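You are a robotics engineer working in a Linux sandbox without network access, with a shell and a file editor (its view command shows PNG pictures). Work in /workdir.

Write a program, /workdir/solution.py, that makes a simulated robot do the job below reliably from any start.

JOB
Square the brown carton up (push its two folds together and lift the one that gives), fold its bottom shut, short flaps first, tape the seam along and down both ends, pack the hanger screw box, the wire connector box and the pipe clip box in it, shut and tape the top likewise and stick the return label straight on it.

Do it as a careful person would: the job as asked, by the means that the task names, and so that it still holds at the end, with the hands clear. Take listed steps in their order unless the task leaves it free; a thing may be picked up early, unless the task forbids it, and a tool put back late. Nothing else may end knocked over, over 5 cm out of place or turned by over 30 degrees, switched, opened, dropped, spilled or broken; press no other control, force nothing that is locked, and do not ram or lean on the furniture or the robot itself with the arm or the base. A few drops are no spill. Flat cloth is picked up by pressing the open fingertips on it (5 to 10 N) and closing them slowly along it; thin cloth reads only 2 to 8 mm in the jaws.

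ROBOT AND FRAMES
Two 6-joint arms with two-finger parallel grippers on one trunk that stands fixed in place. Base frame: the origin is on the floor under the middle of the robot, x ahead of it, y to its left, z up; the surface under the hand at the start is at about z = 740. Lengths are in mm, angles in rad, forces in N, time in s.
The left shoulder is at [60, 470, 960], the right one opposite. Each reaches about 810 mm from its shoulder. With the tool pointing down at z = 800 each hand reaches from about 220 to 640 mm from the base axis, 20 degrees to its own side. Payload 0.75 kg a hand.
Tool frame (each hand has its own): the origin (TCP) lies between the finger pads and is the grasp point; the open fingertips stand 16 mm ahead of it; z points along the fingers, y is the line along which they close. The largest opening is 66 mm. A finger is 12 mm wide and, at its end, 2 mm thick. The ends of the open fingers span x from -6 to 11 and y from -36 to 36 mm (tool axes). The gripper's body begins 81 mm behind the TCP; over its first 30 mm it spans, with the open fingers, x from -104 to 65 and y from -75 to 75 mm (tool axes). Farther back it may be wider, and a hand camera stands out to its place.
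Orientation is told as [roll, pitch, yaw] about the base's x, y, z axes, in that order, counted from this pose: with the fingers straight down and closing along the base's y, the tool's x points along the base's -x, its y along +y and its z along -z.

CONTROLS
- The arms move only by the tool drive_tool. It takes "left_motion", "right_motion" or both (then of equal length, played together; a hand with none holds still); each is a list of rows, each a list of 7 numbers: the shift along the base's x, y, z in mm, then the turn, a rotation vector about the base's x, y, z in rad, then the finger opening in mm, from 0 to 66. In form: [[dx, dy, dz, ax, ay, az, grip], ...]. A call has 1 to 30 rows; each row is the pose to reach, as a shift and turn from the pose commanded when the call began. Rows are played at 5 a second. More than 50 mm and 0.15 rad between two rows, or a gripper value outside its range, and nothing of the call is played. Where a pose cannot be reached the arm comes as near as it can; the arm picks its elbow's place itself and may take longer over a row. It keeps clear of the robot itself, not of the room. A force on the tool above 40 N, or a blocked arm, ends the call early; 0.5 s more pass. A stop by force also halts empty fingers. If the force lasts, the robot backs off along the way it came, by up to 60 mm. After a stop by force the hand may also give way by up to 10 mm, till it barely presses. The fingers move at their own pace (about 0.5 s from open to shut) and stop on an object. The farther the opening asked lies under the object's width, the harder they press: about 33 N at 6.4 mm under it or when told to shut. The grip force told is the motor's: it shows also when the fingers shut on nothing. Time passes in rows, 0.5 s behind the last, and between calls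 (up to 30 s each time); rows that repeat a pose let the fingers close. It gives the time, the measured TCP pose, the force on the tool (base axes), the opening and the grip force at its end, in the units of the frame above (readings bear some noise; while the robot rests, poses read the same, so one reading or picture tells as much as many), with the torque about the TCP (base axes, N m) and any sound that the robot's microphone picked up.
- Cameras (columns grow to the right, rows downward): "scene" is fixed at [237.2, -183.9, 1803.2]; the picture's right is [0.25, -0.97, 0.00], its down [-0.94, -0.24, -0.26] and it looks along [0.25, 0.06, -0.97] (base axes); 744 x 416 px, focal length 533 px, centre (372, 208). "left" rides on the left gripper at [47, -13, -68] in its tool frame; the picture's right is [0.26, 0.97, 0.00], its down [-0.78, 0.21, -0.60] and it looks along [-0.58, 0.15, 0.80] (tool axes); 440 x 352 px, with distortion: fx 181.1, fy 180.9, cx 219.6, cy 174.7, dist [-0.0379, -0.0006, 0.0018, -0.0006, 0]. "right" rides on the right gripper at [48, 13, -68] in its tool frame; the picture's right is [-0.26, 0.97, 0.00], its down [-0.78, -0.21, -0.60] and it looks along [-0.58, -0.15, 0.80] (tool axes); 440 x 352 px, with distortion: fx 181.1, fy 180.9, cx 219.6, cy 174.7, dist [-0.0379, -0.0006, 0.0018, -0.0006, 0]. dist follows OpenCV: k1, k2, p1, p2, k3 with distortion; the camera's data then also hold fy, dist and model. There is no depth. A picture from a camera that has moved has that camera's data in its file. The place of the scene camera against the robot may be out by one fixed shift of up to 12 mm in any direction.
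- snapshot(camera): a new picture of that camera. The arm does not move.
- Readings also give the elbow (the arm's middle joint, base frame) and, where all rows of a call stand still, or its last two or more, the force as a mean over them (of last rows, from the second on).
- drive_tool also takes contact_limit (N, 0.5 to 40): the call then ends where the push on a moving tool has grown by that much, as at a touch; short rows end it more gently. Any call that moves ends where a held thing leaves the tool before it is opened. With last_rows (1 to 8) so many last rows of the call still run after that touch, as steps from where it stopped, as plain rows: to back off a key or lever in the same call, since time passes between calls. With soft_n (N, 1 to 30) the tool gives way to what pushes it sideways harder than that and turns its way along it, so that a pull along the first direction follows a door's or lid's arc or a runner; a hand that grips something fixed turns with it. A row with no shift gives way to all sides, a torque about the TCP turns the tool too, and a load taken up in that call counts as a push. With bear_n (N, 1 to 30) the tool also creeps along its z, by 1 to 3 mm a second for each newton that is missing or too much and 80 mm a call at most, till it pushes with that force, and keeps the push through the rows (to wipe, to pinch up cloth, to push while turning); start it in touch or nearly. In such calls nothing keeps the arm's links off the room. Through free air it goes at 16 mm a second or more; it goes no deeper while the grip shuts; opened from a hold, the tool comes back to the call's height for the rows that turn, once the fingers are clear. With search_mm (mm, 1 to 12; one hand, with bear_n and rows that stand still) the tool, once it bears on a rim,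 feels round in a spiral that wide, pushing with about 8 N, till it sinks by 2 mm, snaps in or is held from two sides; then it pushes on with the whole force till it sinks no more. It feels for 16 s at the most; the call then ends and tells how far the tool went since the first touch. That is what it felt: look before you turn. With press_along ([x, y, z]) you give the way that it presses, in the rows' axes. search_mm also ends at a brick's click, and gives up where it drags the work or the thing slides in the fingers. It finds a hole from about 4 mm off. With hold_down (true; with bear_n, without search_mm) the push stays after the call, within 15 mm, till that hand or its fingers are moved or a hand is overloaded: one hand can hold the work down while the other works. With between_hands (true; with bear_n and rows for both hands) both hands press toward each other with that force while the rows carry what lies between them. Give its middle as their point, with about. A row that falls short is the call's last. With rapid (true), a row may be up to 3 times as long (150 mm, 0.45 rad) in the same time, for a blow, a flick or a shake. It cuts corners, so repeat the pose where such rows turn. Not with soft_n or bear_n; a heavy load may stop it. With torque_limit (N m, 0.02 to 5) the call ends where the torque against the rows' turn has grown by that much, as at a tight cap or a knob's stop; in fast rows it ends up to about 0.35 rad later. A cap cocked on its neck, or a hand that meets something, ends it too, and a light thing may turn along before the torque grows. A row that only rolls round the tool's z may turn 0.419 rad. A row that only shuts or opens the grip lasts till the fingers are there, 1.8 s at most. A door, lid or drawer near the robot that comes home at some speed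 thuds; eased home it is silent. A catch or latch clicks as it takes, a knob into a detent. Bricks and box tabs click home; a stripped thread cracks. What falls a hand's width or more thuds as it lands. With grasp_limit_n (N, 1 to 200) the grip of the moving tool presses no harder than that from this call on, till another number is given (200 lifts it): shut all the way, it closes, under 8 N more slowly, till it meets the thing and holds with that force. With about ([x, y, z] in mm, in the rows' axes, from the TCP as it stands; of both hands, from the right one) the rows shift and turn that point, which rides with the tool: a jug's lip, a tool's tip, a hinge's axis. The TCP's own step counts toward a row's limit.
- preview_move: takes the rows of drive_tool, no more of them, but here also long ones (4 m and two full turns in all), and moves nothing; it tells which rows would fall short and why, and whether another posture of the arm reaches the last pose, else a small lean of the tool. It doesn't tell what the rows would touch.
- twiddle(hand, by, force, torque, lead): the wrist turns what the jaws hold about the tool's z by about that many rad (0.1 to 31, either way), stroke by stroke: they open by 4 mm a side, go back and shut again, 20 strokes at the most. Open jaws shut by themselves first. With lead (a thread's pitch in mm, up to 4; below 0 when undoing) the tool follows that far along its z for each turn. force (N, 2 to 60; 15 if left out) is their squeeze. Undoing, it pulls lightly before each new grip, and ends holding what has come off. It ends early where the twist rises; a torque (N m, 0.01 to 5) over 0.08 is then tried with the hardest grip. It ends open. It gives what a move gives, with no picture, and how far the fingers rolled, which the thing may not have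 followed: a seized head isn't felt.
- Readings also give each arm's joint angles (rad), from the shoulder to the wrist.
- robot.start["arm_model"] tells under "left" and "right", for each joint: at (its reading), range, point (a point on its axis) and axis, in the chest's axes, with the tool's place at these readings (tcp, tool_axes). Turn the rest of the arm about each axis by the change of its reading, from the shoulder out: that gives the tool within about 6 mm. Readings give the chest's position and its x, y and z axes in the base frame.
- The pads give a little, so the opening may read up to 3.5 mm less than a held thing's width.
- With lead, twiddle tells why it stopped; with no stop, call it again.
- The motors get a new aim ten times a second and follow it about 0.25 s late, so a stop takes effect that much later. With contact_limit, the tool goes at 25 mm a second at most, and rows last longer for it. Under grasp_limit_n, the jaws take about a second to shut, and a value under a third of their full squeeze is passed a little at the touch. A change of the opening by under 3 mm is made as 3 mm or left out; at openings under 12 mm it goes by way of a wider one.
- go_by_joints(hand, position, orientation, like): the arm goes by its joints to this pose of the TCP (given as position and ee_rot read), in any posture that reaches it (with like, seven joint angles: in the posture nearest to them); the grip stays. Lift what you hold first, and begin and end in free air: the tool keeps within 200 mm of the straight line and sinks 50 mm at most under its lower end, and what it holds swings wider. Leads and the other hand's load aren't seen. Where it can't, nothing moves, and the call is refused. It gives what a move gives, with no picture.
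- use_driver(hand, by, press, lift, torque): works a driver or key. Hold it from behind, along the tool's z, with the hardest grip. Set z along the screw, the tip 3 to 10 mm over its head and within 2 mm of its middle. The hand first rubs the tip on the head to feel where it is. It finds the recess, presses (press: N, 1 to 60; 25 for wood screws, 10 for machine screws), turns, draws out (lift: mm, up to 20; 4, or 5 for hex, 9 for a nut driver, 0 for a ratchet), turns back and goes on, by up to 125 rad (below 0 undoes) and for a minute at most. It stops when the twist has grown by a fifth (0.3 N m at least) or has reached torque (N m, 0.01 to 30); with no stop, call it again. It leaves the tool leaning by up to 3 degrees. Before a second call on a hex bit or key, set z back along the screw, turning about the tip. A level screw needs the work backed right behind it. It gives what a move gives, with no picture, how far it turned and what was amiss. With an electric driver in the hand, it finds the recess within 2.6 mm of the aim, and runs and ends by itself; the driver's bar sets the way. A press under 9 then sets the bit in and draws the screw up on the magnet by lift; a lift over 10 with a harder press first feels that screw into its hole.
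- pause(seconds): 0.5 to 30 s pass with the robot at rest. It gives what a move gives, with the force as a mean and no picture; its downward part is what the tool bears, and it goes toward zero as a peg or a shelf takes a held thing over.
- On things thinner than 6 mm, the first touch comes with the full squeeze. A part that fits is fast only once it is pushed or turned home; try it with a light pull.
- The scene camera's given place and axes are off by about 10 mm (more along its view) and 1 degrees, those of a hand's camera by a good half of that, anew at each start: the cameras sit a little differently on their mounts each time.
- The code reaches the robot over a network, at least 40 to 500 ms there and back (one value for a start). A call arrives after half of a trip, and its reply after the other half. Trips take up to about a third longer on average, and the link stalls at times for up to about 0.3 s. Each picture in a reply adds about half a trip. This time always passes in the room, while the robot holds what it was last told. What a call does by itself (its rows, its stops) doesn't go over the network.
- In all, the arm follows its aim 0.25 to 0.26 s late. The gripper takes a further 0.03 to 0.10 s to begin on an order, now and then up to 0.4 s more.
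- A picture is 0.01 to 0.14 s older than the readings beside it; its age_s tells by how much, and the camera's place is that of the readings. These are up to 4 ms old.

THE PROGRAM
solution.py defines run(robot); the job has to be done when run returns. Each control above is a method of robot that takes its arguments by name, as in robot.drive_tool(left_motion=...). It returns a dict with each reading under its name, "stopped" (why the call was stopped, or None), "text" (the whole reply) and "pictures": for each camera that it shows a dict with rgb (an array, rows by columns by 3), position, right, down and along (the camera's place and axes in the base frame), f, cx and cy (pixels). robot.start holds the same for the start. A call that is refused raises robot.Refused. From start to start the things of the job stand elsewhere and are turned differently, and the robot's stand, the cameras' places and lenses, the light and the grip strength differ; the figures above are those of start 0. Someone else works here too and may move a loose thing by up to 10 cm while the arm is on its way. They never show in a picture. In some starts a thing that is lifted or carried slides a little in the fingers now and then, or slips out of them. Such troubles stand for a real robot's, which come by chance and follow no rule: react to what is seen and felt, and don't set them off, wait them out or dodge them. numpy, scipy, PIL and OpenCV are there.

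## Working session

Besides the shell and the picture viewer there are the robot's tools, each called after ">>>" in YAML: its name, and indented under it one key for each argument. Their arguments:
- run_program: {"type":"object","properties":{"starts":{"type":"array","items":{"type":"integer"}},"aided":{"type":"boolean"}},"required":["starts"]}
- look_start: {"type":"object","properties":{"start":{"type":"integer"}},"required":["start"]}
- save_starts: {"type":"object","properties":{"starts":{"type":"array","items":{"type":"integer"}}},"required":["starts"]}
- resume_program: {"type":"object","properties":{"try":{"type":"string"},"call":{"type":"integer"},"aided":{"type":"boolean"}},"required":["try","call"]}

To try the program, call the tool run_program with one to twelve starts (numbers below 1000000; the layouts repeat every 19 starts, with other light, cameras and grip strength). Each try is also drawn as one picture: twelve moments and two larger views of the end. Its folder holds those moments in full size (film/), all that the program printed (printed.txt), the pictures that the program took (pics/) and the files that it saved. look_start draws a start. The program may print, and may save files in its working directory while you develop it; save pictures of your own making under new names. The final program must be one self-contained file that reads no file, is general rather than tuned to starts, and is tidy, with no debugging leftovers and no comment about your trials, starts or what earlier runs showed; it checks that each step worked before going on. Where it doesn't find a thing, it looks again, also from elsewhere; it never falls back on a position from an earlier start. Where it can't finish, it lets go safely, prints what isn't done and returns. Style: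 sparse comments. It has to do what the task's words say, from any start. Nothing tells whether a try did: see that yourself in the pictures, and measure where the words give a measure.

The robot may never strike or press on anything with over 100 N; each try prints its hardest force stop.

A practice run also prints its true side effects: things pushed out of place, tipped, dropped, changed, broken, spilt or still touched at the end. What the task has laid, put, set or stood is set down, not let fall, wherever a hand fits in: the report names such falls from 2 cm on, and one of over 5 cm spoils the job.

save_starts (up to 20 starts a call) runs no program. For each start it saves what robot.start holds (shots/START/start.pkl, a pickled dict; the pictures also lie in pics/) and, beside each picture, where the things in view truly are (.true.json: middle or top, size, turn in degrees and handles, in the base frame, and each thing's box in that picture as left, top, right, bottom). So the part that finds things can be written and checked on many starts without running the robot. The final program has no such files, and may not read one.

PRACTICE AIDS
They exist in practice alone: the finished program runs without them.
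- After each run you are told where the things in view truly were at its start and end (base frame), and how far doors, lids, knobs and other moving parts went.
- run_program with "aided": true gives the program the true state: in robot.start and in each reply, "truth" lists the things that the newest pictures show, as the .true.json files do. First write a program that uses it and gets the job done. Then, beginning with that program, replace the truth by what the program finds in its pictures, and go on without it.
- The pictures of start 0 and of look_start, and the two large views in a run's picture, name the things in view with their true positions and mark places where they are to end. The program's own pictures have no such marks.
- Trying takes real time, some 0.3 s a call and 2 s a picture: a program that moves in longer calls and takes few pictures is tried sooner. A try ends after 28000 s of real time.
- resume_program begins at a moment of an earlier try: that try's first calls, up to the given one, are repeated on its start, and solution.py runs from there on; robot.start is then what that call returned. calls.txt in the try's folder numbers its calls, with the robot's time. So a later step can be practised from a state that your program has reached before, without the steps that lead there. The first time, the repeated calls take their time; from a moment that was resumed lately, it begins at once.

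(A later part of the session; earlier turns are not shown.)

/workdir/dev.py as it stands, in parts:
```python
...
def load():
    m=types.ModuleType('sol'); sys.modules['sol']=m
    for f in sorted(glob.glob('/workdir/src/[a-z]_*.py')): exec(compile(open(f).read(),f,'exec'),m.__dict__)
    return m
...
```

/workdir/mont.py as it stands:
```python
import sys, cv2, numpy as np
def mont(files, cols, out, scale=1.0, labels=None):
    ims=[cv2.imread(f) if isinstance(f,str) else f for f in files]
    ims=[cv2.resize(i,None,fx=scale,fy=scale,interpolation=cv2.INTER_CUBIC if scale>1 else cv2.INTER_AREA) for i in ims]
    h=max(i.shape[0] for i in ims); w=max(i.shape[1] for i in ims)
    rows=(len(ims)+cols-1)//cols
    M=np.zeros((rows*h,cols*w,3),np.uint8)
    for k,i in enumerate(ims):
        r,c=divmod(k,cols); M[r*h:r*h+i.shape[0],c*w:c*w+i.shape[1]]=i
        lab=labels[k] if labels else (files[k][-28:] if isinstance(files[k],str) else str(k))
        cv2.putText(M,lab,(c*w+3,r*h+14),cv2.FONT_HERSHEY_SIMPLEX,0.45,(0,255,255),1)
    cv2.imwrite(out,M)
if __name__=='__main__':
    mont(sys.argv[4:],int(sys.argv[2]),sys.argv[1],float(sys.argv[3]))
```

```bash
cd /workdir && cat aided.py | head -120; for s in 50 52; do echo "--- $s"; grep -n -B22 -A3 'tape does not take' runs/127_start$s/log.txt | head -40 | cut -c1-230; done
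```

```text
class Aided(Job):
    """Own perception throughout; the truth, where there is one, is only logged."""
    watch=0
    def snap(s,c): return s.view(c)
    def has(s,n): return n in getattr(s,'seen',())
    def tstand(s):
        T={n:s.truth[n] for n in s.seen}; g=s.carton; cs=[]
        for n,t in T.items():
            if n.endswith('flap') and n.split()[0] in('front','back') and 'axis' in t and abs(t['axis'][2])<.2:
                pv=vec(*t['pivot']); az=wrap(azimuth(t['axis'])-90,180)+90; f=heading(az-90); cs.append((pv-np.sign((pv-g.c)@f)*87*f,az))
        if not cs: return None,{}
        k=Thing(level(np.mean([c for c,_ in cs],0),g.c[2]),np.mean([a for _,a in cs])); ang={}
        for n in FLAPS:
            m=f"{n} {'bottom' if g.c[2]>850 else 'top'} flap"
            if m in T:
                d=k.local(vec(*T[m]['pivot'])); ang[('left' if d[0]>0 else 'right') if n in('left','right') else ('back' if d[1]>0 else 'front')]=T[m]['now']
        return k,ang
    def shear(s): T=s.truth; return [T[k]['now'] if k!='back wall' else 180-T[k]['now'] for k in ('left wall','right wall','back wall') if s.has(k)][:1]
    def see_standing(s,*free,**kw):
        g=s.carton
        try: super().see_standing(*free,**kw)
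        finally:
            k=s.carton; t,ang=s.tstand()
            log('  standing',I(k.c),'%.0f'%k.az,'moved',I((k.c-g.c)[:2]),'err',I([*(k.c-t.c)[:2],k.az-t.az]) if t else '?',' '.join(f"{n[0]}{'*'*(n in free)}{s.flaps[n]:.0f}/{ang.get(n,np.nan):.0f}".replace('/nan','') for n in FLAPS),s.shear())
        return k
    def see_lying(s,wide=True):
        try: super().see_lying(wide)
        finally:
            k=s.carton; t=s.truth['inside'] if s.has('inside') else None
            log('  lying',I(k.c),'%.0f'%k.az,'ang %.0f'%s.wall_angle,s.shear(),'err',I([*(k.c-vec(*t['top'])-45*heading(t['yaw']+90))[:2],wrap(k.az-t['yaw']-180)]) if t else '?')
        return k
    def survey(s):
        super().survey(); log('  edges',I(s.edges),'carton',I(s.carton.c),'%.0f'%s.carton.az,'label',I(s.label.c),'%.0f'%s.label.az,'gun',I(s.gun.c),'%.0f'%s.gun.az,[I(b.c[:2]) for b in s.boxes.values()])
    def tgun(s,hand):
        t=s.truth['red tape gun']; c=vec(*t['centre']); h=vec(*t['handles'][0]); a=unit(c-h); R=s.pose(hand)[1]
        w=unit(np.cross(a,-SIDE[hand]*R[:,1])); u=turn(w,-10.3)@a; return h,np.stack([u,np.cross(w,u),w],1)
    def gst(s,tag,hand):
        txt=''
        if s.watch and s.truth:
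            s.snap('scene'); k=s.tstand()[0]
            if s.has('red tape gun'):
                k=s.tk=k or getattr(s,'tk',s.carton); o,A=s.tgun(hand); txt=f"true {I(k.local(o+A@ROLLER_AT)*(SIDE[hand],1,1))} slope {np.degrees(np.arctan2(-A[2,0],-SIDE[hand]*A[:,0]@k.e)):.0f} carton {I([*s.carton.local(k.c)[:2],k.az-s.carton.az])}"
        log('  ',str((tuple(round(x) for x in tag[0]),tag[1])),'est',I(s.roller(hand)),txt,'g%.0f'%s.opening(hand),*(('holder',I(s.carton.local(s.tip(HANDS[hand=='left']))),I(s.carton.axes@s.force(HANDS[hand=='left'])),'F',I(s.carton.axes@s.force(hand))) if s.watch else ()))
    def gpose(s,hand):
        if not(s.watch and s.truth): return
        s.snap('right')
        if s.has('red tape gun'):
            o,A=s.tgun(hand); R=s.pose(hand)[1]; log('   gun',hand,'true lean %.0f'%np.degrees(np.arctan2(A[:,0]@R[:,0],A[:,0]@R[:,2])),'off',I((o-s.tip(hand))@A),'held',I(s.held),'g%.0f'%s.opening(hand))
    def lab(s,tag):
        if not(s.watch and s.truth): return
        s.snap('scene'); k=s.tstand()[0] or s.carton
        if s.has('return label'): t=s.truth['return label']; log('  ',tag,I(k.local(vec(*t['centre']))),'yaw',round(wrap(t['yaw']+90-k.az,180)),'tilt',t['tilt'],s.sounds); s.sounds.clear()
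def whole(job,first=0,last=99):
    for i,(words,*step) in list(enumerate(job.steps()))[first:last]:
        job.mark(f'{i} {words}')
        if not job.persist(*step): log('GAVE UP'); job.give_up(); return
    log('ALL DONE')
--- 50
419-   held share 0.23 [ 40.7 -36.5 -10.4  16.5]
420-#401 L(352,157,1084) lag(-7,-27,-9) F(7,-4,1) g22 {'left hand out of reach, approached as far as the arm can': "row 1 (row 1: the arm can't take that pose from this posture; short by 8.0 mm and 0.052 
421-   ((-12, 100, 18), []) est (24,-26,91) true (27,-30,104) slope 23 carton (-0,7,0) g22 holder (-82,4,58) (-1,-0,14) F (-5,7,1)
422-   held share 0.24 [ 40.4 -38.1  -9.   17.3]
423-#404 L(351,155,1087) lag(-6,-26,-13) F(5,-2,-0) g22 {'left hand out of reach, approached as far as the arm can': "row 1 (row 1: the arm can't take that pose from this posture; short by 8.0 mm and 0.052 
424-   ((-12, 100, 18), []) est (23,-23,96) true (23,-28,109) slope 22 carton (-0,7,0) g22 holder (-82,4,58) (-1,0,14) F (-3,5,-0)
425-   held share 0.23 [ 40.4 -37.8  -5.8  17.6]
426-#407 L(350,154,1087) lag(-4,-23,-15) F(2,-1,-0) g22 {'left hand out of reach, approached as far as the arm can': "row 1 (row 1: the arm can't take that pose from this posture; short by 7.0 mm and 0.035 
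427-   ((-12, 100, 18), []) est (18,-24,101) true (22,-26,109) slope 22 carton (-0,7,0) g22 holder (-82,4,58) (-1,-0,14) F (-1,2,-0)
428-off [0. 0. 0.] [137.9  36.8 151. ]
429-#409 L(350,152,1081) lag(-3,-21,-49) F(0,1,2) g22 {'left hand out of reach, approached as far as the arm can': 'row 2 (row 2: joint 4 at its end (1 is at the shoulder); short by 7.0 mm and 0.017 rad)'
430-   ((-12, 60, 18), []) est (15,-20,97) true (19,-24,105) slope 22 carton (-0,7,0) g22 holder (-82,4,58) (-1,0,14) F (1,0,2)
431-#411 L(350,152,1077) lag(-3,-20,-55) F(-1,-1,2) g22 {'left hand out of reach, approached as far as the arm can': 'row 1 (row 1: joint 4 at its end (1 is at the shoulder); short by 4.0 mm and 0.017 rad)'
432-   ((-12, 50, 18), []) est (14,-21,93) true (17,-24,103) slope 21 carton (-0,7,0) g22 holder (-82,4,58) (-0,-1,14) F (-1,-1,2)
433-#413 L(350,151,1073) lag(-3,-19,-62) F(-1,-1,2) g22 {'left hand out of reach, approached as far as the arm can': 'row 1 (row 1: joint 4 at its end (1 is at the shoulder); short by 4.0 mm and 0.017 rad)'
434-   ((-12, 40, 18), []) est (13,-21,91) true (17,-24,100) slope 21 carton (-0,7,0) g22 holder (-82,4,58) (0,1,13) F (-1,-1,2)
435-#415 L(351,151,1067) lag(-4,-18,-65) F(-1,-1,3) g22 {'left hand out of reach, approached as far as the arm can': 'row 2 (row 2: joint 4 at its end (1 is at the shoulder); short by 8.0 mm and 0.017 rad)'
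436-   ((-12, 30, 18), []) est (13,-20,84) true (16,-23,93) slope 21 carton (0,7,0) g22 holder (-82,4,58) (-0,-1,13) F (-1,-1,3)
437-#417 L(353,151,1059) lag(-6,-19,-67) F(1,1,2) g22 {'left hand out of reach, approached as far as the arm can': 'row 2 (row 2: joint 4 at its end (1 is at the shoulder); short by 9.0 mm and 0.017 rad)'
438-   ((-12, 20, 18), []) est (12,-17,79) true (15,-19,88) slope 20 carton (0,7,0) g22 holder (-82,4,58) (-1,-0,14) F (1,1,2)
439-#419 L(354,151,1052) lag(-6,-18,-70) F(0,1,2) g22 {'left hand out of reach, approached as far as the arm can': 'row 2 (row 2: joint 4 at its end (1 is at the shoulder); short by 9.0 mm and 0.017 rad)'
440-   ((-12, 10, 18), []) est (11,-17,72) true (15,-19,80) slope 21 carton (0,7,0) g22 holder (-82,4,58) (-1,0,14) F (1,0,2)
441:Trouble: the tape does not take.
442-
443-#421 L(356,148,1123) lag(-4,1,64) F(3,-1,-1) g22 {'left hand out of reach, approached as far as the arm can': "row 5 (row 5: the arm can't take that pose from this posture; short by 7.0 mm and 0.0 ra
444-#422 R(363,-153,996) lag(5,3,25) F(0,2,-6) g65
--- 52
379-   held share 0.17 [ 34.6 -53.8   2.7   2.7]
380-#359 L(334,84,1082) lag(-7,-36,-22) F(2,-1,0) g22 {'left hand out of reach, approached as far as the arm can': "row 1 (row 1: the arm can't take that pose from this posture; short by 8.0 mm and 0.035 
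381-   ((-12, 100, 18), []) est (32,-29,104) true (33,-29,105) slope 23 carton (2,8,1) g22 holder (-80,5,58) (-0,1,14) F (-1,2,0)
382-   held share 0.19 [ 34.8 -52.6   3.1   2.1]
383-#362 L(334,83,1082) lag(-7,-33,-22) F(2,-0,0) g22 {'left hand out of reach, approached as far as the arm can': "row 1 (row 1: the arm can't take that pose from this posture; short by 11.0 mm and 0.052
384-   ((-12, 100, 18), []) est (28,-27,105) true (32,-26,106) slope 23 carton (2,8,1) g22 holder (-80,5,58) (-0,-0,14) F (-0,2,0)
385-   held share 0.20 [ 34.6 -52.5   3.4   2.8]
386-#365 L(335,82,1080) lag(-7,-32,-20) F(0,0,1) g22 {'left hand out of reach, approached as far as the arm can': "row 1 (row 1: the arm can't take that pose from this posture; short by 13.0 mm and 0.052
387-   ((-12, 100, 18), []) est (27,-25,103) true (30,-26,103) slope 23 carton (2,8,1) g22 holder (-80,5,58) (-1,0,13) F (0,0,1)
388-off [0. 0. 0.] [103.2  27.6 160.4]
389-#367 L(335,80,1079) lag(-8,-31,-59) F(1,0,-0) g22 {'left hand out of reach, approached as far as the arm can': "row 1 (row 1: the arm can't take that pose from this posture; short by 5.0 mm and 0.017 
390-   ((-12, 60, 18), []) est (25,-24,102) true (27,-23,104) slope 23 carton (2,8,1) g22 holder (-80,5,58) (-0,1,14) F (0,1,-0)
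391-#369 L(336,80,1076) lag(-8,-30,-65) F(-0,-0,-0) g22 {'left hand out of reach, approached as far as the arm can': "row 1 (row 1: the arm can't take that pose from this posture; short by 5.0 mm and 0.017 
392-   ((-12, 50, 18), []) est (25,-22,99) true (27,-21,101) slope 23 carton (2,8,1) g22 holder (-80,5,58) (-1,2,14) F (-0,-0,-0)
393-#371 L(335,75,1060) lag(-7,-26,-59) F(-1,0,1) g22 {'left hand out of reach, approached as far as the arm can': 'row 3 (row 3: joint 4 at its end (1 is at the shoulder); short by 8.0 mm and 0.017 rad)'
394-   ((-12, 40, 18), []) est (18,-19,87) true (21,-19,87) slope 22 carton (2,8,1) g22 holder (-80,5,58) (0,-0,14) F (0,-1,1)
395-#373 L(337,74,1053) lag(-7,-23,-62) F(1,0,2) g22 {'left hand out of reach, approached as far as the arm can': 'row 2 (row 2: joint 4 at its end (1 is at the shoulder); short by 9.0 mm and 0.017 rad)'
396-   ((-12, 30, 18), []) est (15,-17,82) true (18,-18,82) slope 21 carton (2,8,1) g22 holder (-80,5,58) (-1,1,14) F (0,1,2)
397-#375 L(337,72,1046) lag(-8,-21,-65) F(-0,-1,2) g22 {'left hand out of reach, approached as far as the arm can': 'row 2 (row 2: joint 4 at its end (1 is at the shoulder); short by 8.0 mm and 0.017 rad)'
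398-   ((-12, 20, 18), []) est (12,-17,76) true (16,-16,75) slope 21 carton (2,8,1) g22 holder (-80,5,58) (0,0,14) F (-1,-0,2)
399-#377 L(338,72,1039) lag(-8,-21,-67) F(-0,-1,2) g22 {'left hand out of reach, approached as far as the arm can': 'row 2 (row 2: joint 4 at its end (1 is at the shoulder); short by 8.0 mm and 0.017 rad)'
400-   ((-12, 10, 18), []) est (11,-16,70) true (14,-16,71) slope 20 carton (2,8,1) g22 holder (-80,5,58) (-0,0,13) F (-1,-0,2)
401:Trouble: the tape does not take.
402-
403-#379 L(340,66,1149) lag(1,6,24) F(1,-2,-5) g22
404-#380 R(359,-219,999) lag(10,3,22) F(1,0,-7) g66
```

```bash
cd /workdir && for r in runs/127_start{40,46,50,51,52,53,55}; do echo "--- $r"; grep '   gun left' $r/log.txt | cut -c1-100 | head -8; done; echo; for r in runs/124_start*; do echo -n "$r: "; grep -A8 '^== strip2' $r/log.txt | grep 'held share' | cut -c18-50 | tr '\n' ' '; echo; done
```

```text
--- runs/127_start40
   gun left true lean 82 off (-43,1,22) held (25,13,1,-6) g22
   gun left true lean 82 off (-44,1,23) held (25,-31,1,-6) g22
   gun left true lean 37 off (-42,-9,21) held (38,-28,-2,5) g22
   gun left true lean 85 off (-36,1,23) held (22,11,1,-6) g22
   gun left true lean 85 off (-36,1,23) held (22,-31,1,-6) g22
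   gun left true lean 31 off (-37,-9,21) held (29,-16,-1,9) g22
--- runs/127_start46
   gun left true lean 81 off (-42,-3,12) held (30,15,-1,-3) g22
   gun left true lean 81 off (-43,-3,12) held (30,-31,-1,-3) g22
   gun left true lean 33 off (-46,0,7) held (35,-34,-1,5) g22
   gun left true lean 77 off (-45,-3,11) held (33,10,-1,-0) g22
   gun left true lean 78 off (-45,-3,11) held (33,-31,-1,-0) g22
   gun left true lean 31 off (-44,0,7) held (32,-30,-2,3) g22
--- runs/127_start50
   gun left true lean 85 off (-42,-2,16) held (24,11,0,-5) g22
   gun left true lean 85 off (-42,-2,16) held (24,-31,0,-5) g22
   gun left true lean 39 off (-48,2,17) held (44,-22,-3,4) g22
   gun left true lean 89 off (-38,-2,16) held (20,8,0,-6) g22
   gun left true lean 89 off (-39,-2,15) held (20,-31,0,-6) g22
   gun left true lean 37 off (-43,1,16) held (41,-19,-3,4) g22
   gun left true lean 87 off (-41,-2,17) held (21,8,-0,-6) g22
   gun left true lean 87 off (-41,-2,17) held (21,-31,-0,-6) g22
--- runs/127_start51
   gun left true lean 84 off (-37,-2,21) held (29,7,2,-12) g22
   gun left true lean 85 off (-37,-2,21) held (29,-31,2,-12) g22
   gun left true lean 44 off (-44,4,28) held (48,-17,-8,8) g22
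   gun left true lean 79 off (-44,-2,16) held (31,10,-0,-8) g22
   gun left true lean 80 off (-44,-2,16) held (31,-31,-0,-8) g22
   gun left true lean 39 off (-48,4,20) held (44,-22,-5,3) g22
   gun left true lean 80 off (-48,-2,15) held (30,16,-0,-6) g22
   gun left true lean 80 off (-47,-2,14) held (30,-31,-0,-6) g22
--- runs/127_start52
   gun left true lean 81 off (-55,-6,13) held (22,19,0,-2) g22
   gun left true lean 81 off (-54,-6,14) held (22,-31,0,-2) g22
   gun left true lean 33 off (-56,-4,3) held (34,-47,0,2) g22
--- runs/127_start53
   gun left true lean 84 off (-43,4,11) held (26,16,1,-5) g22
   gun left true lean 83 off (-43,4,11) held (26,-31,1,-5) g22
   gun left true lean 36 off (-45,2,16) held (36,-25,-2,4) g22
   gun left true lean 82 off (-42,4,10) held (27,9,-0,-5) g22
   gun left true lean 81 off (-42,4,11) held (27,-31,-0,-5) g22
   gun left true lean 34 off (-43,2,16) held (36,-26,-2,3) g22
   gun left true lean 84 off (-46,4,11) held (26,20,0,-6) g22
   gun left true lean 84 off (-45,4,10) held (26,-31,0,-6) g22
--- runs/127_start55
   gun left true lean 82 off (-42,6,14) held (26,9,2,-9) g22
   gun left true lean 82 off (-43,6,14) held (26,-31,2,-9) g22
   gun left true lean 36 off (-43,2,17) held (37,-25,-4,4) g22
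   gun left true lean 85 off (-41,6,14) held (24,9,2,-9) g22
   gun left true lean 85 off (-42,5,14) held (24,-31,2,-9) g22
   gun left true lean 37 off (-42,2,19) held (37,-23,-4,3) g22

runs/124_start38: 
runs/124_start39: 
runs/124_start41: 
runs/124_start42: 
runs/124_start43: 
runs/124_start44: 
runs/124_start45: 
runs/124_start46: 
runs/124_start48: 
runs/124_start49: 
runs/124_start52: 
runs/124_start54: 
```

```bash
cd /workdir && cat src/c_eyes.py; grep -n 'def hanging_gun' -A22 src/c_core.py; grep -n 'ROLLER_AT\|^GUN_' src/c_core.py
```

```text
# ---------------------------------------------------------------- looking

# Fingertip places of both hands, then azimuth, tilt and roll, for the pictures that calibrate the cameras.
LOOKS = (((340, 60, 1030), (340, -640, 1025), 0, 12, 0), ((450, 250, 870), (450, -400, 870), 20, 10, 0),
         ((400, 110, 900), (400, -200, 900), 90, 0, 0), ((400, 90, 880), (400, -190, 880), 90, 45, 0),
         ((330, 0, 1000), (330, -200, 1000), 90, 60, 180))


class Eyes(Arms):
    """Finds the things and keeps track of them."""

    def __init__(self, robot):
        super().__init__(robot)
        self.camera = self.edges = None
        self.boxes, self.flaps, self.wall_angle = {}, dict.fromkeys(FLAPS, 0), 2

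    def view(self, camera):
        view = View.of(self.call('snapshot', camera=camera)['pictures'][camera])
        if self.camera is None:
            return view
        if camera == 'scene':
            return view.moved(self.camera[:3], self.camera[3:])
        return view.carried(self.reading(camera), self.pose(camera), self.errors[camera][6:])

    def calibrate(self):
        self.jaws.update(left=66, right=66)
        self.home()
        scene, shots = self.view('scene'), {h: [(self.view(h), self.reading(h))] for h in HANDS}
        for *tips, az, tilt, roll in LOOKS:
            self.travel({h: tip_at(vec(*tip), aim(-SIDE[h] * az, tilt, SIDE[h] * roll)) for h, tip in zip(HANDS, tips)})
            for h in HANDS:
                shots[h].append((self.view(h), self.reading(h)))
        self.home()
        x, y, az, _ = find_flat(scene, scene.blank())[1]
        points, flat = ground(), Thing(Thing((x, y, TABLE), az).at(-83), az, (408, 274, 9))
        points[..., 2] += 9 * (flat.distance(points) == 0)
        self.camera, self.errors = calibrate(scene, shots, points)
        self.cmd = {h: self.as_true(h, self.cmd[h]) for h in HANDS}

    def survey(self):
        if self.camera is None:
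            self.calibrate()
        scene = self.view('scene')
        self.edges = self.edges or find_edges(scene)
        fit, (x, y, az, _) = find_flat(scene, scene.blank())
        if fit < LEAST_FIT:
            raise Failed('the carton is not to be seen')
        self.carton, self.empty = Thing((x, y, TABLE + CARD), az), scene.blank()
        self.remember(scene, lying_faces(scene, x, y, az, 2), True)
        self.see_label()
        self.see_boxes(*BOXES)
        self.see_gun()
        self.home()

    def remember(self, scene, faces, first=False):
        """Keep a picture of the table without the carton; later, only lit wood is added to it."""
        old, new = self.empty.tones(1.), scene.tones(1.)
        better = bare_wood(new) & (~bare_wood(old) | (new[0] > old[0] + .06))
        take = (cv2.dilate(scene.paint(faces), disc(5)) == 0) & (better | first)
        self.empty.rgb[take] = scene.rgb[take]

    def on_table(self, p):
        return (p[..., 0] > self.edges[0] - 15) & (p[..., 0] < FAR_LIMIT) & (p[..., 1] < self.edges[1] + 20)

    def look_down(self, spot):
        """A picture of a spot on the table from the nearer hand, which then leaves again."""
        hand, tilt = HANDS[int(spot[1] < -60)], np.interp(spot[0], (380, 620), (0, 25))
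        self.jaws[hand] = 66
        self.travel({hand: (level(spot - (20 + 5 * tilt) * X, 1040), aim(0, tilt))})
        view = self.view(hand)
        self.home(hand)
        return view

    def see_label(self):
        for spot in None, (570, 40), (570, -100):
            self.label = find_label(self.look_down(vec(*spot, TABLE)) if spot else self.view('scene'), self.on_table)
            if self.label:
                self.feeder = Thing(level(self.label.at(14), TABLE), self.label.az, FEEDER)
                return self.label
        raise Failed('the label is not to be seen')

    def box_in(self, view, name, centre, span, others):
        return find_box(view, name, centre, span,
                        lambda p: self.on_table(p) & np.all([t.distance(p) > 12 for t in (self.feeder, *others)], 0))

    def see_boxes(self, *names):
        """Look over the whole table; where glare washes a colour out, a hand looks again from close by."""
        found, view, tried = dict.fromkeys(names, (0, None)), self.view('scene'), []
        sweep = [vec(x, y, TABLE) for x in (320, 500) for y in (-130, 90, 310)]
        while view:
            for name in sorted(names, key=TINTS.get):
                others = [box for other, (share, box) in found.items() if other != name and share > SURE_BOX]
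                others += [box for other, box in self.boxes.items() if other not in names]
                if found[name][0] <= SURE_BOX:
                    found[name] = max(found[name], self.box_in(view, name, vec(450, 80, TABLE), 860, others), key=lambda fit: fit[0])
            unsure = [box.c for share, box in found.values() if share <= SURE_BOX and box]
            spots = [p for p in unsure + sweep if all(norm(p - q) > 70 for q in tried)]
            tried += spots[:1]
            view = spots and min(share for share, _ in found.values()) <= SURE_BOX and self.look_down(spots[0])
        for name, (share, box) in found.items():
            if share < LEAST_BOX:
                raise Failed(f'the {name} is not to be seen')
            self.boxes[name] = box

    def see_box(self, hand, name):
        others = [box for other, box in self.boxes.items() if other != name]
        share, box = self.box_in(self.view(hand), name, self.boxes[name].c, 400, others)
        there = share > (LEAST_BOX if norm(box.c - self.boxes[name].c) < 20 else SURE_BOX)
        if there:
            self.boxes[name] = box
        else:
            self.shift(hand, 100 * Z)
            self.home(hand)
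            self.see_boxes(*self.boxes)
        return there

    def see_gun(self):
        self.jaws['right'] = 66
        for y in -640, -500, -780:
            self.travel({'right': (vec(340, y, 1040), aim(0, 12))})
            gun = find_gun(self.view('right'))
            if gun:
                self.gun = gun
                return gun
        raise Failed('the tape gun is not to be seen')

    def see_held_gun(self, hand, *cameras):
        held = fit_hanging([self.view(camera) for camera in cameras], hand, self.pose(hand), self.held)
        if held is not None:
            self.held = held
        origin, axes = hanging_gun(hand, (0 * Z, np.eye(3)), *self.held)
        self.nose = origin + axes @ ROLLER_AT

    def see_lying(self, wide=True):
        scene, k = self.view('scene'), self.carton
        fit, x = fit_lying(scene, self.empty, vec(*k.c[:2], k.az, self.wall_angle), wide)
        if fit < LEAST_FIT * (1 if wide else .3):
            raise Failed('the carton is not where it lay')
        self.carton, self.wall_angle = Thing((x[0], x[1], TABLE + CARD), x[2]), max(x[3], 0)
        if wide:
            self.remember(scene, lying_faces(scene, *x))
        return self.carton

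    def see_standing(self, *free, hidden=False):
        scene, k = self.view('scene'), self.carton
        fit, x = fit_standing(scene, self.empty, k.c[2], vec(*k.c[:2], k.az, 0, *self.flaps.values()), free)
        log('fit', round(fit)) if fit < 1.5 * LEAST_FIT else 0
        if fit < LEAST_FIT * (.3 if hidden else 1):
            raise Failed('the carton is not where it stood')
        self.carton = Thing((x[0], x[1], k.c[2]), x[2])
        self.flaps.update({flap: angle for flap, angle in zip(FLAPS, x[4:]) if flap in free})
        self.remember(scene, standing_faces(scene, k.c[2], *x))
        return self.carton

    def bare_halves(self):
        """The hands whose half of the seam, or whose end, lacks tape."""
        k, scene = self.see_standing(), self.view('scene')
        self.jaws.update(left=66, right=66)
        self.travel({h: (k.at(SIDE[h] * 215, 0, 105), aim(k.az + 90 + 90 * SIDE[h], 38)) for h in HANDS})
        bare = [h for h in HANDS if not taped([scene, self.view(h)], k, SIDE[h])]
        self.home()
        return bare
510:def hanging_gun(hand, pose, lean, along, across, aside):
511-    """The gun's frame in a hand: it swings between the fingertips by lean, and its handle's middle lies off them."""
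512-    p, R = pose
513-    u, v = sin(lean) * R[:, 0] + cos(lean) * R[:, 2], -SIDE[hand] * R[:, 1]
514-    axes = np.stack([u, v, np.cross(u, v)], 1)
515-    return p + TIP * R[:, 2] + axes @ vec(along, across, aside), axes
516-
517-
518-def fit_hanging(views, hand, pose, guess):
519-    middle = hanging_gun(hand, pose, *guess)
520-    views = [paint_view(view.facing(middle[0] + 100 * middle[1][:, 0], 480, 1.8)) for view in views]
521-
522-    def score(x):
523-        frame = hanging_gun(hand, pose, *x)
524-        return sum(view.score(gun_faces(view, *frame)) for view in views) - 12 * np.sum(((x - guess) / (8, 5, 5, 4)) ** 2)
525-
526-    x = max((maximise(score, guess + (d, 0, 0, 0), (5, 5, 5, 3), 10, 24) for d in (-14, 0, 14)), key=lambda fit: fit[0])[1]
527-    share = max(view.share(gun_faces(view, *hanging_gun(hand, pose, *x))) for view in views)
528-    log('   held share', '%.2f' % share, x)
529-    return x if share > .1 else None
263:ROLLER_AT = vec(230, -31, 0)
```

```bash
cd /workdir && grep -n 'strip2' runs/124_start38/log.txt | head -3; for r in runs/124_start* runs/127_start*; do echo -n "${r##*/}: "; grep -B2 'strip2' $r/log.txt | grep 'held share' | sed -E 's/.*\[ *([-0-9.]+) +([-0-9.]+) +([-0-9.]+) +([-0-9.]+) *\]/(\1 \2 \4)/' | tr '\n' ' '; echo; done
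```

```text
334:== strip2 @call 300 pics 52 clock 524 real 817 cpu 59
729:== strip2 @call 616 pics 97 clock 1060 real 1534 cpu 94
124_start38: (27.2 -38.9 -3.) (30.9 -35. 1.) 
124_start39: (23.3 -33. 1.5) (23.2 -24.9 0.) 
124_start41: 
124_start42: (23.9 -33.5 -1.7) 
124_start43: (30.5 -43.4 -3.6) (32.1 -41.9 0.7) 
124_start44: (29.7 -36.6 -4.6) (27.2 -35.1 -3.8) 
124_start45: 
124_start46: 
124_start48: (30.4 -35.6 2.4) (28.3 -35. 3.7) 
124_start49: (34.1 -46.6 0.8) (32.5 -16.7 10.) 
124_start52: (12.9 -29. -24.6) 
124_start54: (30.6 -36.1 1.5) (31.7 -32.8 0.3) 
127_start40: (38. -27.6 5.1) (28.9 -16.3 9.) 
127_start41: 
127_start42: 
127_start44: 
127_start45: 
127_start46: (34.9 -34.2 4.6) (32.2 -29.8 3.2) 
127_start47: 
127_start50: (43.7 -22.2 3.9) (40.7 -18.7 4.) (44.3 -21.7 3.6) 
127_start51: (48.1 -16.7 7.7) (43.6 -21.7 3.2) (43. -25.8 1.1) (43.2 -24.1 1.7) (44.6 -22.4 2.7) (35.9 -21.1 6.1) (46.1 -18. 9.1) (45.7 -20.9 2.3) (44.1 -20.2 3.9) (41.7 -21.5 2.9) (42.7 -20.6 3.4) (42.9 -20.5 4.4) 
127_start52: (34.1 -47.5 1.5) 
127_start53: (36. -25. 4.3) (36.4 -26.3 3.4) (36. -25.8 2.7) 
127_start55: (37. -25.2 3.8) (36.9 -23. 3.3) 
```

```bash
cd /workdir && sed -n 255,300p src/c_core.py; cat dev.py
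```

```text
def drum(along, across, radius, *sides):
    return np.array([(along + radius * cos(a), across + radius * sin(a), side) for side in sides for a in range(0, 360, 24)])


# The gun's frame lies in the middle of its handle: along it, toward the roll's side, along the roll's axle.
HANDLE = np.array(list(itertools.product((-62, 62), (-11, 11), (-15, 15))), float)
ROLL, HUB, ROLLER = drum(123, 23, 53, -25, 25), drum(123, 23, 37, 0), drum(230, -31, 13, -28, 28)
ROLLER_AT = vec(230, -31, 0)


def gun_faces(view, origin, axes):
    eye = (view.eye - origin) @ axes
    roll = [(ROLL, AMBER, True)] + [(HUB + 26 * np.sign(eye[2]) * Z, RED, True)] * int(abs(eye[2]) > 40)
    parts = sorted([[(HANDLE, RED, True)], roll, [(ROLLER, GREY, False)]], key=lambda part: -norm(part[0][0].mean(0) - eye))
    return [(origin + corners @ axes.T, code, outlined) for part in parts for corners, code, outlined in part]


def lying_gun(x, y, az):
    return vec(x, y, TABLE + 29), turn(Z, az)


# ---------------------------------------------------------------- calibration

def ground(z=TABLE, grain=2.):
    x, y = np.meshgrid(np.arange(150, 760, grain), np.arange(-880, 540, grain))
    return np.dstack([x, y, np.full_like(x, z)])


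def wood_grain(view, points):
    """The pattern of the table as seen from above, and where it shows well."""
    light, red, yellow = view.tones(1.)
    wood = np.float32((red > 0) & (red + yellow > .15) & (red + yellow < 1.1) & (light > np.percentile(light, 90) - 1.3))
    d, top = points - view.eye, view.sample(light, points)
    return (np.clip(blur(top, .8) - blur(top, 3), -.06, .06),
            view.sample(wood, points) * (np.linalg.norm(d, axis=2) < -2.1 * d[..., 2]) * (d @ view.axes[:, 2] > 0))


def match_grain(scene, view, points, reach, half=12):
    """Pixels of the two pictures that show the same patches of the table, with their heights."""
    whole, (part, clear) = wood_grain(scene, points)[0], wood_grain(view, points)
    pairs, m = [], half + reach
    spots = np.argwhere(cv2.blur(clear, (2 * half + 1,) * 2)[m:-m:7, m:-m:7] > .93) * 7 + m
    for i, j in spots[::1 + len(spots) // 160]:
        fit = cv2.matchTemplate(whole[i - m:i + m + 1, j - m:j + m + 1], part[i - half:i + half + 1, j - half:j + half + 1],
                                cv2.TM_CCOEFF_NORMED)
"""Harness: logging, truth, saving and resuming. Not part of the final program."""
import sys, os, glob, pickle, json, time, traceback, types
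import numpy as np
np.set_printoptions(precision=1, suppress=True, linewidth=220)
def source(): return '\n\n'.join(open(f).read() for f in sorted(glob.glob('/workdir/src/[a-z]_*.py')))
def load():
    m=types.ModuleType('sol'); sys.modules['sol']=m
    for f in sorted(glob.glob('/workdir/src/[a-z]_*.py')): exec(compile(open(f).read(),f,'exec'),m.__dict__)
    return m
def key(r): return '%.1f_%.0f_%.0f'%(r['clock'],r['left_position'][0],r['right_position'][0])
def run(robot):
    import cv2; cv2.setNumThreads(1)
    S=load(); cfg={}
    exec(compile(open('/workdir/cfg.py').read(),'cfg','exec'),S.__dict__)
    logf=open('log.txt','a'); t0=time.time()
    def log(*a): print(*[np.round(x,1) if isinstance(x,(float,np.ndarray)) else x for x in a],file=logf,flush=True)
    S.log=log; S.print=log
    I=lambda v:'('+','.join('%.0f'%x for x in v)+')'
    S.I=I
    class Dev(S.Aided if hasattr(S,'Aided') else S.Job):
        n=0; npic=0; verbose=True
        def call(s,control,**a):
            before={h:s.pose(h) for h in S.HANDS}
            t1=time.time(); c1=s.read['clock']; r=super().call(control,**a); s.n+=1; print(control,len(a.get('left_motion',a.get('right_motion',[]))),'bear_n' in a,round(s.read['clock']-c1,2),round(time.time()-t1,2),file=open('times.txt','a'))
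            if 'truth' in r and control=='snapshot':
                s.seen=[t['name'].replace('brown carton ','') for t in r['truth']]
                s.truth={**s.truth,**dict(zip(s.seen,r['truth']))}
            if control=='snapshot':
                s.npic+=1; c=a['camera']; who=[f.name for f in traceback.extract_stack() if f.filename.startswith('/workdir/src') or f.filename=='cfg']
                pic={k:v for k,v in r['pictures'][c].items() if k!='rgb'}
                import cv2; os.makedirs('p',exist_ok=True); cv2.imwrite(f'p/{s.n:04d}_{c}.png',r['pictures'][c]['rgb'][...,::-1])
                v=S.View.of({**pic,'rgb':r['pictures'][c]['rgb']}); v=v if s.camera is None else v.moved(s.camera[:3],s.camera[3:]) if c=='scene' else v.carried(s.reading(c),s.pose(c),s.errors[c][6:])
                pickle.dump(dict(view=(v.eye,v.axes,v.focal,v.centre),carton=hasattr(s,'carton') and (s.carton.c,s.carton.az),flaps=dict(s.flaps),held=getattr(s,'held',None),pic=pic,truth=r.get('truth'),who=who,pose={h:s.pose(h) for h in S.HANDS},jaws=dict(s.jaws),step=s.stepname),open(f'p/{s.n:04d}_{c}.pkl','wb'))
            if control=='drive_tool':
                ex={k:v for k,v in r.items() if k not in ('clock','stopped','text','pictures','truth','chest position','chest axes') and not k.startswith(('left_','right_')) and 'joints allow' not in k and 'stop' not in k}
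                txt=''
                for h in S.HANDS:
                    if h+'_motion' in a:
                        want=s.cmd[h][0]+np.array(a[h+'_motion'][-1][:3])
                        txt+=f" {h[0].upper()}{I(s.pose(h)[0])} lag{I(want-s.pose(h)[0])} F{I(s.force(h))} g{s.opening(h):.0f}"
                opt=''.join(f' {k[:4]}{v}' for k,v in a.items() if k in('bear_n','contact_limit'))
                bad=(' !!'+r['stopped'][:70] if r['stopped'] else '')+(' '+str(ex)[:150] if ex else '')
                print(f'#{s.n}{txt}{opt}{bad}',file=logf,flush=True)
            return r
    if robot.start['clock']>0:
        want=[float(x) for x in key(robot.start).split('_')]
        fs=sorted([f for f in glob.glob('/workdir/runs/*_start%s/st_*.pkl'%open('/workdir/resume.txt').read().strip()) if np.allclose([float(x) for x in f[:-4].split('_')[-3:]],want,atol=np.array([1.5,12,12]))],key=os.path.getmtime)
        if not fs: raise SystemExit('no state '+key(robot.start))
        job=Dev.__new__(Dev); job.__dict__.update(pickle.load(open(fs[-1],'rb'))); job.robot=robot; job.read=robot.start; job.__dict__.setdefault('unsure',set(S.HANDS))
    else:
        job=Dev(robot); job.truth={t['name'].replace('brown carton ',''):t for t in robot.start.get('truth',[])}; job.seen=list(job.truth); job.stepname=''
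    def mark(name):
        job.stepname=name
        pickle.dump({k:v for k,v in job.__dict__.items() if k not in('robot','mark','play')},open(f'st_{job.n}_{key(job.read)}.pkl','wb'))
        log(f'== {name} @call {job.n} pics {job.npic} clock {job.read["clock"]:.0f} real {time.time()-t0:.0f} cpu {time.process_time():.0f}')
    job.mark=mark
    try: S.main(job)
    except Exception: log(traceback.format_exc()[-900:])
    mark('end')
```

```bash
cd /workdir && cut -c1-200 runs/127_start47/log.txt | sed -n 1,75p
```

```text
== 0 clear the table @call 0 pics 0 clock 0 real 0 cpu 0
#1 L(295,469,1095) lag(-5,1,-5) F(8,0,5) g66 R(263,-571,1094) lag(-3,1,-4) F(7,-2,4) g66
#5 L(333,61,1046) lag(3,-1,-1) F(-7,11,-4) g66 R(336,-640,1041) lag(1,-0,-1) F(-3,3,0) g66
#8 L(447,253,881) lag(0,-2,4) F(11,-7,-3) g66 R(444,-403,890) lag(3,2,-5) F(2,-0,4) g66
#11 L(399,114,917) lag(1,-3,-1) F(-11,10,-1) g66 R(396,-204,915) lag(4,4,1) F(-9,-7,-1) g66
#14 L(398,102,884) lag(2,-1,7) F(10,-6,-4) g66 R(396,-202,886) lag(3,1,6) F(10,3,-4) g66
#17 L(329,15,994) lag(1,-1,14) F(0,0,-6) g66 R(330,-214,1006) lag(-0,0,2) F(8,3,-1) g66
#20 L(294,468,1096) lag(-4,2,-6) F(5,-0,2) g66 R(261,-568,1087) lag(-1,-2,3) F(1,1,-6) g66
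calibrated 665 849 [76, 101, 91, 45, 22, 89, 54, 38, 80, 91, 47, 115] [ 1.1  0.2  0.3 -0.6  0.9  0.5  0.3  0.5 -0.6  0.1 -0.2  0.3 -1.1  1.1  0.7 -0.1  0.5 -0.1 -0.9  0.2 -0.7  0.9 -0.5  0.6 -0.7 -0.5
   share 0.74 [563.   78.3   3.1]
   share 0.60 [372.1   9.9  62.7]
   share 0.65 [394.6 157.4  -0.1]
   share 0.55 [491.1 -42.6   0.2]
#24 R(335,-639,1041) lag(5,2,-2) F(-4,3,-1) g66
   share 0.78 [ 496.3 -668.5   15. ]
#26 L(294,470,1097) lag(-4,-0,-7) F(8,1,4) g66 R(263,-572,1093) lag(-3,-1,-1) F(5,-3,4) g66
  edges (182,158) carton (468,-227,744) 94 label (563,78,815) 3 gun (582,-628,740) 15 ['(372,10)', '(395,157)', '(491,-43)']
room 39.1 15.7
#27 L(394,157,852) lag(0,3,-4) F(1,-0,4) g66
   share 0.61 [397.1 158.7   0. ]
#29 L(397,159,802) lag(2,1,-6) F(2,-2,4) g66
#30 L(397,158,775) lag(1,1,-7) F(2,-1,4) g66 cont18
#31 L(397,159,774) lag(1,1,-6) F(3,-3,7) g51
#32 L(391,164,836) lag(7,-4,12) F(1,0,-8) g51
#33 L(449,94,923) lag(4,-3,2) F(-13,13,-5) g51
#34 L(476,60,797) lag(9,1,-2) F(-20,18,6) g51
#35 L(484,47,794) lag(12,6,-1) F(-19,15,6) g51
#36 L(484,45,789) lag(8,12,-19) F(6,-10,17) g51
#37 L(484,45,789) lag(8,13,-19) F(3,-4,-0) g66
#38 L(485,62,813) lag(4,-2,17) F(18,-19,-4) g66
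#39 L(454,92,878) lag(2,-0,12) F(16,-16,-1) g66
#40 L(372,11,852) lag(0,-0,-5) F(2,-3,3) g66
   share 0.53 [371.8   8.8  63.1]
#42 L(374,9,802) lag(-2,-2,-5) F(1,-2,4) g66
#43 L(369,10,793) lag(0,-3,4) F(8,-10,0) g66
#44 L(370,11,792) lag(3,-5,14) F(12,-18,-4) g66
#45 L(373,6,783) lag(-1,-1,-5) F(2,-2,4) g66 cont18
#46 L(371,9,774) lag(0,-1,-5) F(2,-3,4) g66
#47 L(370,10,772) lag(1,-2,-3) F(0,-0,5) g54
#48 L(366,15,824) lag(5,-7,25) F(0,-2,-11) g54
#49 L(427,78,921) lag(3,-3,3) F(-15,15,-6) g54
#50 L(449,39,803) lag(11,5,-8) F(-18,17,11) g54
#51 L(460,26,801) lag(10,9,-8) F(-16,15,8) g54
#52 L(462,27,797) lag(4,14,-33) F(3,-8,28) g54
#53 L(458,32,770) lag(7,8,-7) F(11,-15,7) g66
#54 L(454,44,803) lag(9,-1,20) F(2,-3,-7) g66
#55 L(430,74,872) lag(3,1,11) F(14,-17,-1) g66
#56 L(295,470,1097) lag(-4,-3,-9) F(8,0,4) g66
#57 R(468,-42,840) lag(4,-2,0) F(2,2,4) g66
   share 0.59 [489.9 -43.4   0.5]
#59 R(485,-50,792) lag(4,6,3) F(-11,-12,4) g66
#60 R(491,-43,797) lag(3,5,4) F(-11,-15,2) g66
#61 R(495,-42,778) lag(-1,4,-5) F(-5,-7,9) g66 cont18
#62 R(496,-41,778) lag(-8,2,-13) F(4,2,13) g66
#63 R(496,-41,778) lag(-8,2,-13) F(-2,-5,13) g49
#64 R(481,-50,821) lag(4,6,24) F(4,5,-7) g49
#65 R(271,-7,908) lag(-2,1,8) F(8,13,-2) g49
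#66 R(270,-7,792) lag(-3,4,-1) F(2,2,2) g49
#67 R(269,-9,780) lag(1,9,3) F(-4,-8,3) g49
#68 R(270,-4,777) lag(-0,4,-6) F(-5,-10,12) g49
#69 R(268,-6,770) lag(2,5,1) F(-2,-6,4) g66 {'heard': 'thud, thud'}
#70 R(267,-8,815) lag(4,7,16) F(-0,-1,-6) g66
#71 R(266,-6,874) lag(5,5,16) F(-0,1,-7) g66
#72 R(264,-571,1092) lag(-8,4,-0) F(6,-3,4) g66
#73 L(270,-4,848) lag(-0,4,-4) F(0,-4,4) g66
   share 0.25 [235.4 -36.9  90.1]
#75 L(268,-1,926) lag(2,-3,16) F(1,-1,-5) g66
#76 L(294,468,1097) lag(-3,-2,-9) F(7,0,4) g66
   share 0.25 [212.9 -18.3  90.5]
   share 0.25 [ 216.6 -253.7   46.5]
   share 0.24 [ 213.  -255.1   49.8]
#78 L(191,-18,1042) lag(2,4,-0) F(-4,18,-8) g66
#80 L(290,467,1096) lag(-0,-2,-7) F(7,-0,5) g66
   share 0.28 [ 163.5 -162.7  100.8]
   share 0.25 [ 166.7 -162.7   90.4]
```

```bash
cd /workdir && ls runs/127_start47/p | head -8; grep -n 'def find_edges' -A22 src/c_core.py; grep -n 'def bare_wood' -A6 src/c_core.py; cat t2.py
```

```text
0002_scene.pkl
0002_scene.png
0003_left.pkl
0003_left.png
0004_right.pkl
0004_right.png
0006_left.pkl
0006_left.png
500:def find_edges(scene):
501-    """The table's near edge (x) and left edge (y)."""
502-    points, (light, red, yellow) = ground(), scene.tones(1.)
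503-    wood = scene.sample(np.float32((red + yellow > .16) & (light > np.percentile(light, 85) - .6)), points)
504-    x, y = points[0, :, 0], points[:, 0, 1]
505-    edge = x[np.argmax(wood[(y > -150) & (y < 200)].mean(0) > .4)]
506-    bare = (wood[:, (x > edge + 15) & (x < edge + 280)].mean(1) < .35) & (y > 150)
507-    return edge, y[np.argmax(bare)] if bare.any() else y[-1]
508-
509-
510-def hanging_gun(hand, pose, lean, along, across, aside):
511-    """The gun's frame in a hand: it swings between the fingertips by lean, and its handle's middle lies off them."""
512-    p, R = pose
513-    u, v = sin(lean) * R[:, 0] + cos(lean) * R[:, 2], -SIDE[hand] * R[:, 1]
514-    axes = np.stack([u, v, np.cross(u, v)], 1)
515-    return p + TIP * R[:, 2] + axes @ vec(along, across, aside), axes
516-
517-
518-def fit_hanging(views, hand, pose, guess):
519-    middle = hanging_gun(hand, pose, *guess)
520-    views = [paint_view(view.facing(middle[0] + 100 * middle[1][:, 0], 480, 1.8)) for view in views]
521-
522-    def score(x):
194:def bare_wood(tones):
195-    light, warm = tones[0], tones[1] + tones[2]
196-    return (warm > .6 * np.percentile(warm, 75)) & (light > np.percentile(light, 85) - .35)
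197-
198-
199-def carton_view(view, empty, point, span=520):
200-    """Evidence for card: steep faces are dark, level ones smooth, and all hide the wood's grain; the grey robot says nothing."""
from tl import *
import sys
out=[];lab=[]
for a in sys.argv[1:]:
    d=load(a); v=cview(d); out.append(v.rgb[...,::-1]); lab.append(a)
mont(out,2,'v/a.png',1,lab)
```

```bash
cd /workdir && python3 -c "
import cv2,numpy as np
a=cv2.imread('runs/127_start47/p/0002_scene.png'); b=cv2.imread('runs/127_start47/p/0021_scene.png')
cv2.imwrite('v/a.png',np.vstack([a,b]))"; cat tl.py; ls shots | tr '\n' ' '
```

```text
"""Test data loader."""
import cv2,numpy as np,pickle,glob,os,json
from mont import mont
np.set_printoptions(precision=1,suppress=True,linewidth=200)
def load(f):
    if not f.endswith('.pkl'): f=glob.glob('/workdir/runs/'+f.split('/')[0]+'/p/'+f.split('/')[1]+'*.pkl')[0]
    d=pickle.load(open(f,'rb')); d['pic']['rgb']=cv2.imread(f[:-4]+'.png')[...,::-1].copy(); d['file']=f
    d['T']={t['name'].replace('brown carton ',''):t for t in d['truth'] or []}; d['cam']=f[:-4].split('_')[-1]
    return d
def proj(pic,p):
    d=(np.asarray(p,float)-pic['position'])@np.array([pic['right'],pic['down'],pic['along']]).T
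    return d[...,:2]/d[...,2:]*pic['f']+(pic['cx'],pic['cy'])
def crop(im,c,r,s):
    cx,cy=int(c[0]),int(c[1]); i=cv2.copyMakeBorder(im,400,400,400,400,0)
    return cv2.resize(i[cy+400-r:cy+400+r,cx+400-r:cx+400+r],None,fx=s,fy=s,interpolation=cv2.INTER_CUBIC)

if os.path.exists('/workdir/v/a.png'): os.remove('/workdir/v/a.png')
import dev,time
S=dev.load()
def true_standing(d,guess):
    T=d['T']; cs=[]
    for n,t in T.items():
        if n.endswith('flap') and 'axis' in t and abs(t['axis'][2])<.2:
            pv=np.array(t['pivot'],float); a=S.azimuth(t['axis']); long=n.split()[0] in('front','back')
            if long:
                az=S.wrap(a-90,180)+90; f=S.heading(az-90); cs.append((pv-np.sign((pv-guess.c)@f)*87*f,az))
    if not cs: return None,{}
    k=S.Thing(np.mean([c for c,_ in cs],0),np.mean([a for _,a in cs])); ang={}
    up='bottom' if guess.c[2]>850 else 'top'
    for n in ('left','right','front','back'):
        m=f'{n} {up} flap'
        if m in T:
            q=k.local(np.array(T[m]['pivot'])); ang[('left' if q[0]>0 else 'right') if n in('left','right') else ('back' if q[1]>0 else 'front')]=T[m]['now']
    return k,ang
def overlay(v,faces,s=1):
    im=v.rgb[...,::-1].copy(); c=v.paint(faces); im[c>=S.EDGES]=(0,0,255); return im
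def grey(a,lo=-1,hi=1): return cv2.applyColorMap(np.clip((a-lo)/(hi-lo)*255,0,255).astype(np.uint8),cv2.COLORMAP_TURBO)
def calib(run):
    r=int(run.split('start')[1].split('/')[0]); return pickle.load(open(f'/workdir/v/c_{r}.pkl','rb')) if os.path.exists(f'/workdir/v/c_{r}.pkl') else (np.zeros(6),{h:np.zeros(12) for h in S.HANDS})
def cview(d):
    """calibrated view of a saved picture"""
    if 'view' in d: return S.View(d['pic']['rgb'] if 'dist' not in d['pic'] else S.View.of(d['pic']).rgb,*d['view'])
    cam,err=calib(d['file']); v=S.View.of(d['pic']); h=d['cam']
    if h=='scene': return v.moved(cam[:3],cam[3:])
    return v.carried(d['pose'][h],S.offset_pose(h,d['pose'][h],err[h][:6]),err[h][6:])
def top(v,k,z,w,h,g=.5):
    e,f=np.meshgrid(np.arange(-w/2,w/2,g),np.arange(-h/2,h/2,g))
    return v.sample(v.rgb,S.level(k.c,z)+e[...,None]*k.e+f[...,None]*k.f)
0 1 10 11 12 13 14 15 16 17 18 2 3 4 5 6 7 8 9 
```

View /workdir/v/a.png

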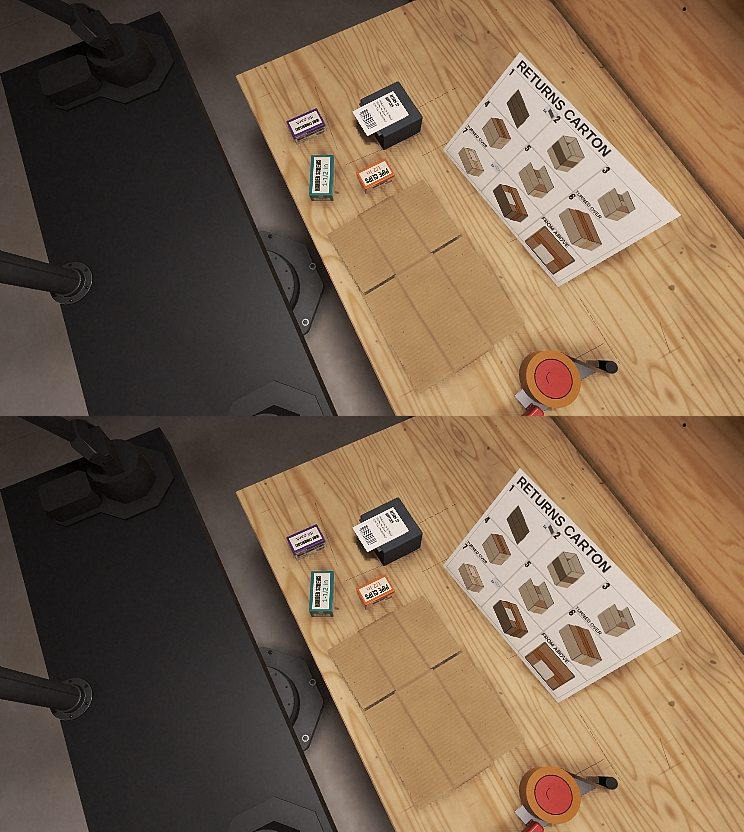

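```bash
cd /workdir && ls runs | sed 's/.*_start//' | sort -n | uniq -c | awk '{printf "%s ",$2}'; echo; grep -H '^  edges' runs/1[12]*/log.txt | sed -E 's/runs.([0-9]+)_start([0-9]+).log.txt:  edges (\S+).*/\2 \3/' | awk '{print $1%19,$1,$2}' | sort -n -k1 -k2 | uniq | tr '\n' ';'; grep -n 'def tones' -A12 src/c_core.py; python3 -c "
import json;print([t['name'] for t in json.load(open('shots/9/pics/000_scene.true.json'))] if 0 else '')"; ls shots/9 shots/9/*
```

```text
0 1 2 3 4 5 6 7 8 10 12 13 14 16 17 19 20 21 22 23 24 25 26 27 28 32 33 35 38 39 40 41 42 43 44 45 46 47 48 49 50 51 52 53 54 55 
0 19 (286,352);0 38 (286,352);1 20 (278,450);1 39 (274,430);2 21 (228,404);2 21 (234,446);2 40 (234,438);3 22 (280,300);3 41 (280,300);4 23 (280,306);4 42 (280,228);4 42 (280,230);5 24 (326,452);5 43 (326,450);6 25 (184,220);6 25 (184,222);6 25 (184,236);6 25 (184,238);6 44 (186,218);6 44 (186,286);7 26 (226,252);7 45 (226,250);7 45 (226,252);8 8 (310,318);8 27 (326,352);8 46 (328,356);9 28 (286,406);9 28 (286,408);9 47 (182,158);10 48 (284,356);11 49 (336,460);12 50 (276,356);13 32 (278,402);13 51 (278,402);14 33 (276,398);14 52 (276,400);15 53 (282,352);16 35 (234,358);16 54 (232,356);17 55 (284,354);116:    def tones(self, sigma=.8):
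117-        """Logarithms of brightness, of red over green and of green over blue."""
118-        r, g, b = np.log(blur(self.rgb.astype(np.float32), sigma) + 8).transpose(2, 0, 1)
119-        return np.array([(r + g + b) / 3, r - g, g - b])
120-
121-    def weigh(self, regions, edges):
122-        self.maps = np.zeros((EDGES + 8, *self.shape), np.float32)
123-        self.maps[1:1 + len(regions)], self.maps[EDGES:] = regions, edges
124-        self.index = np.arange(self.maps[0].size).reshape(self.shape)
125-
126-    def paint(self, faces):
127-        """Faces are (corners, map, outlined), farthest first; two corners make a line, many a convex body."""
128-        canvas = np.zeros(self.shape, np.uint8)

shots/9/start.pkl

shots/9:
pics
start.pkl

shots/9/pics:
000_left.json
000_left.png
000_left.true.json
000_right.json
000_right.png
000_right.true.json
000_scene.json
000_scene.png
000_scene.true.json
```

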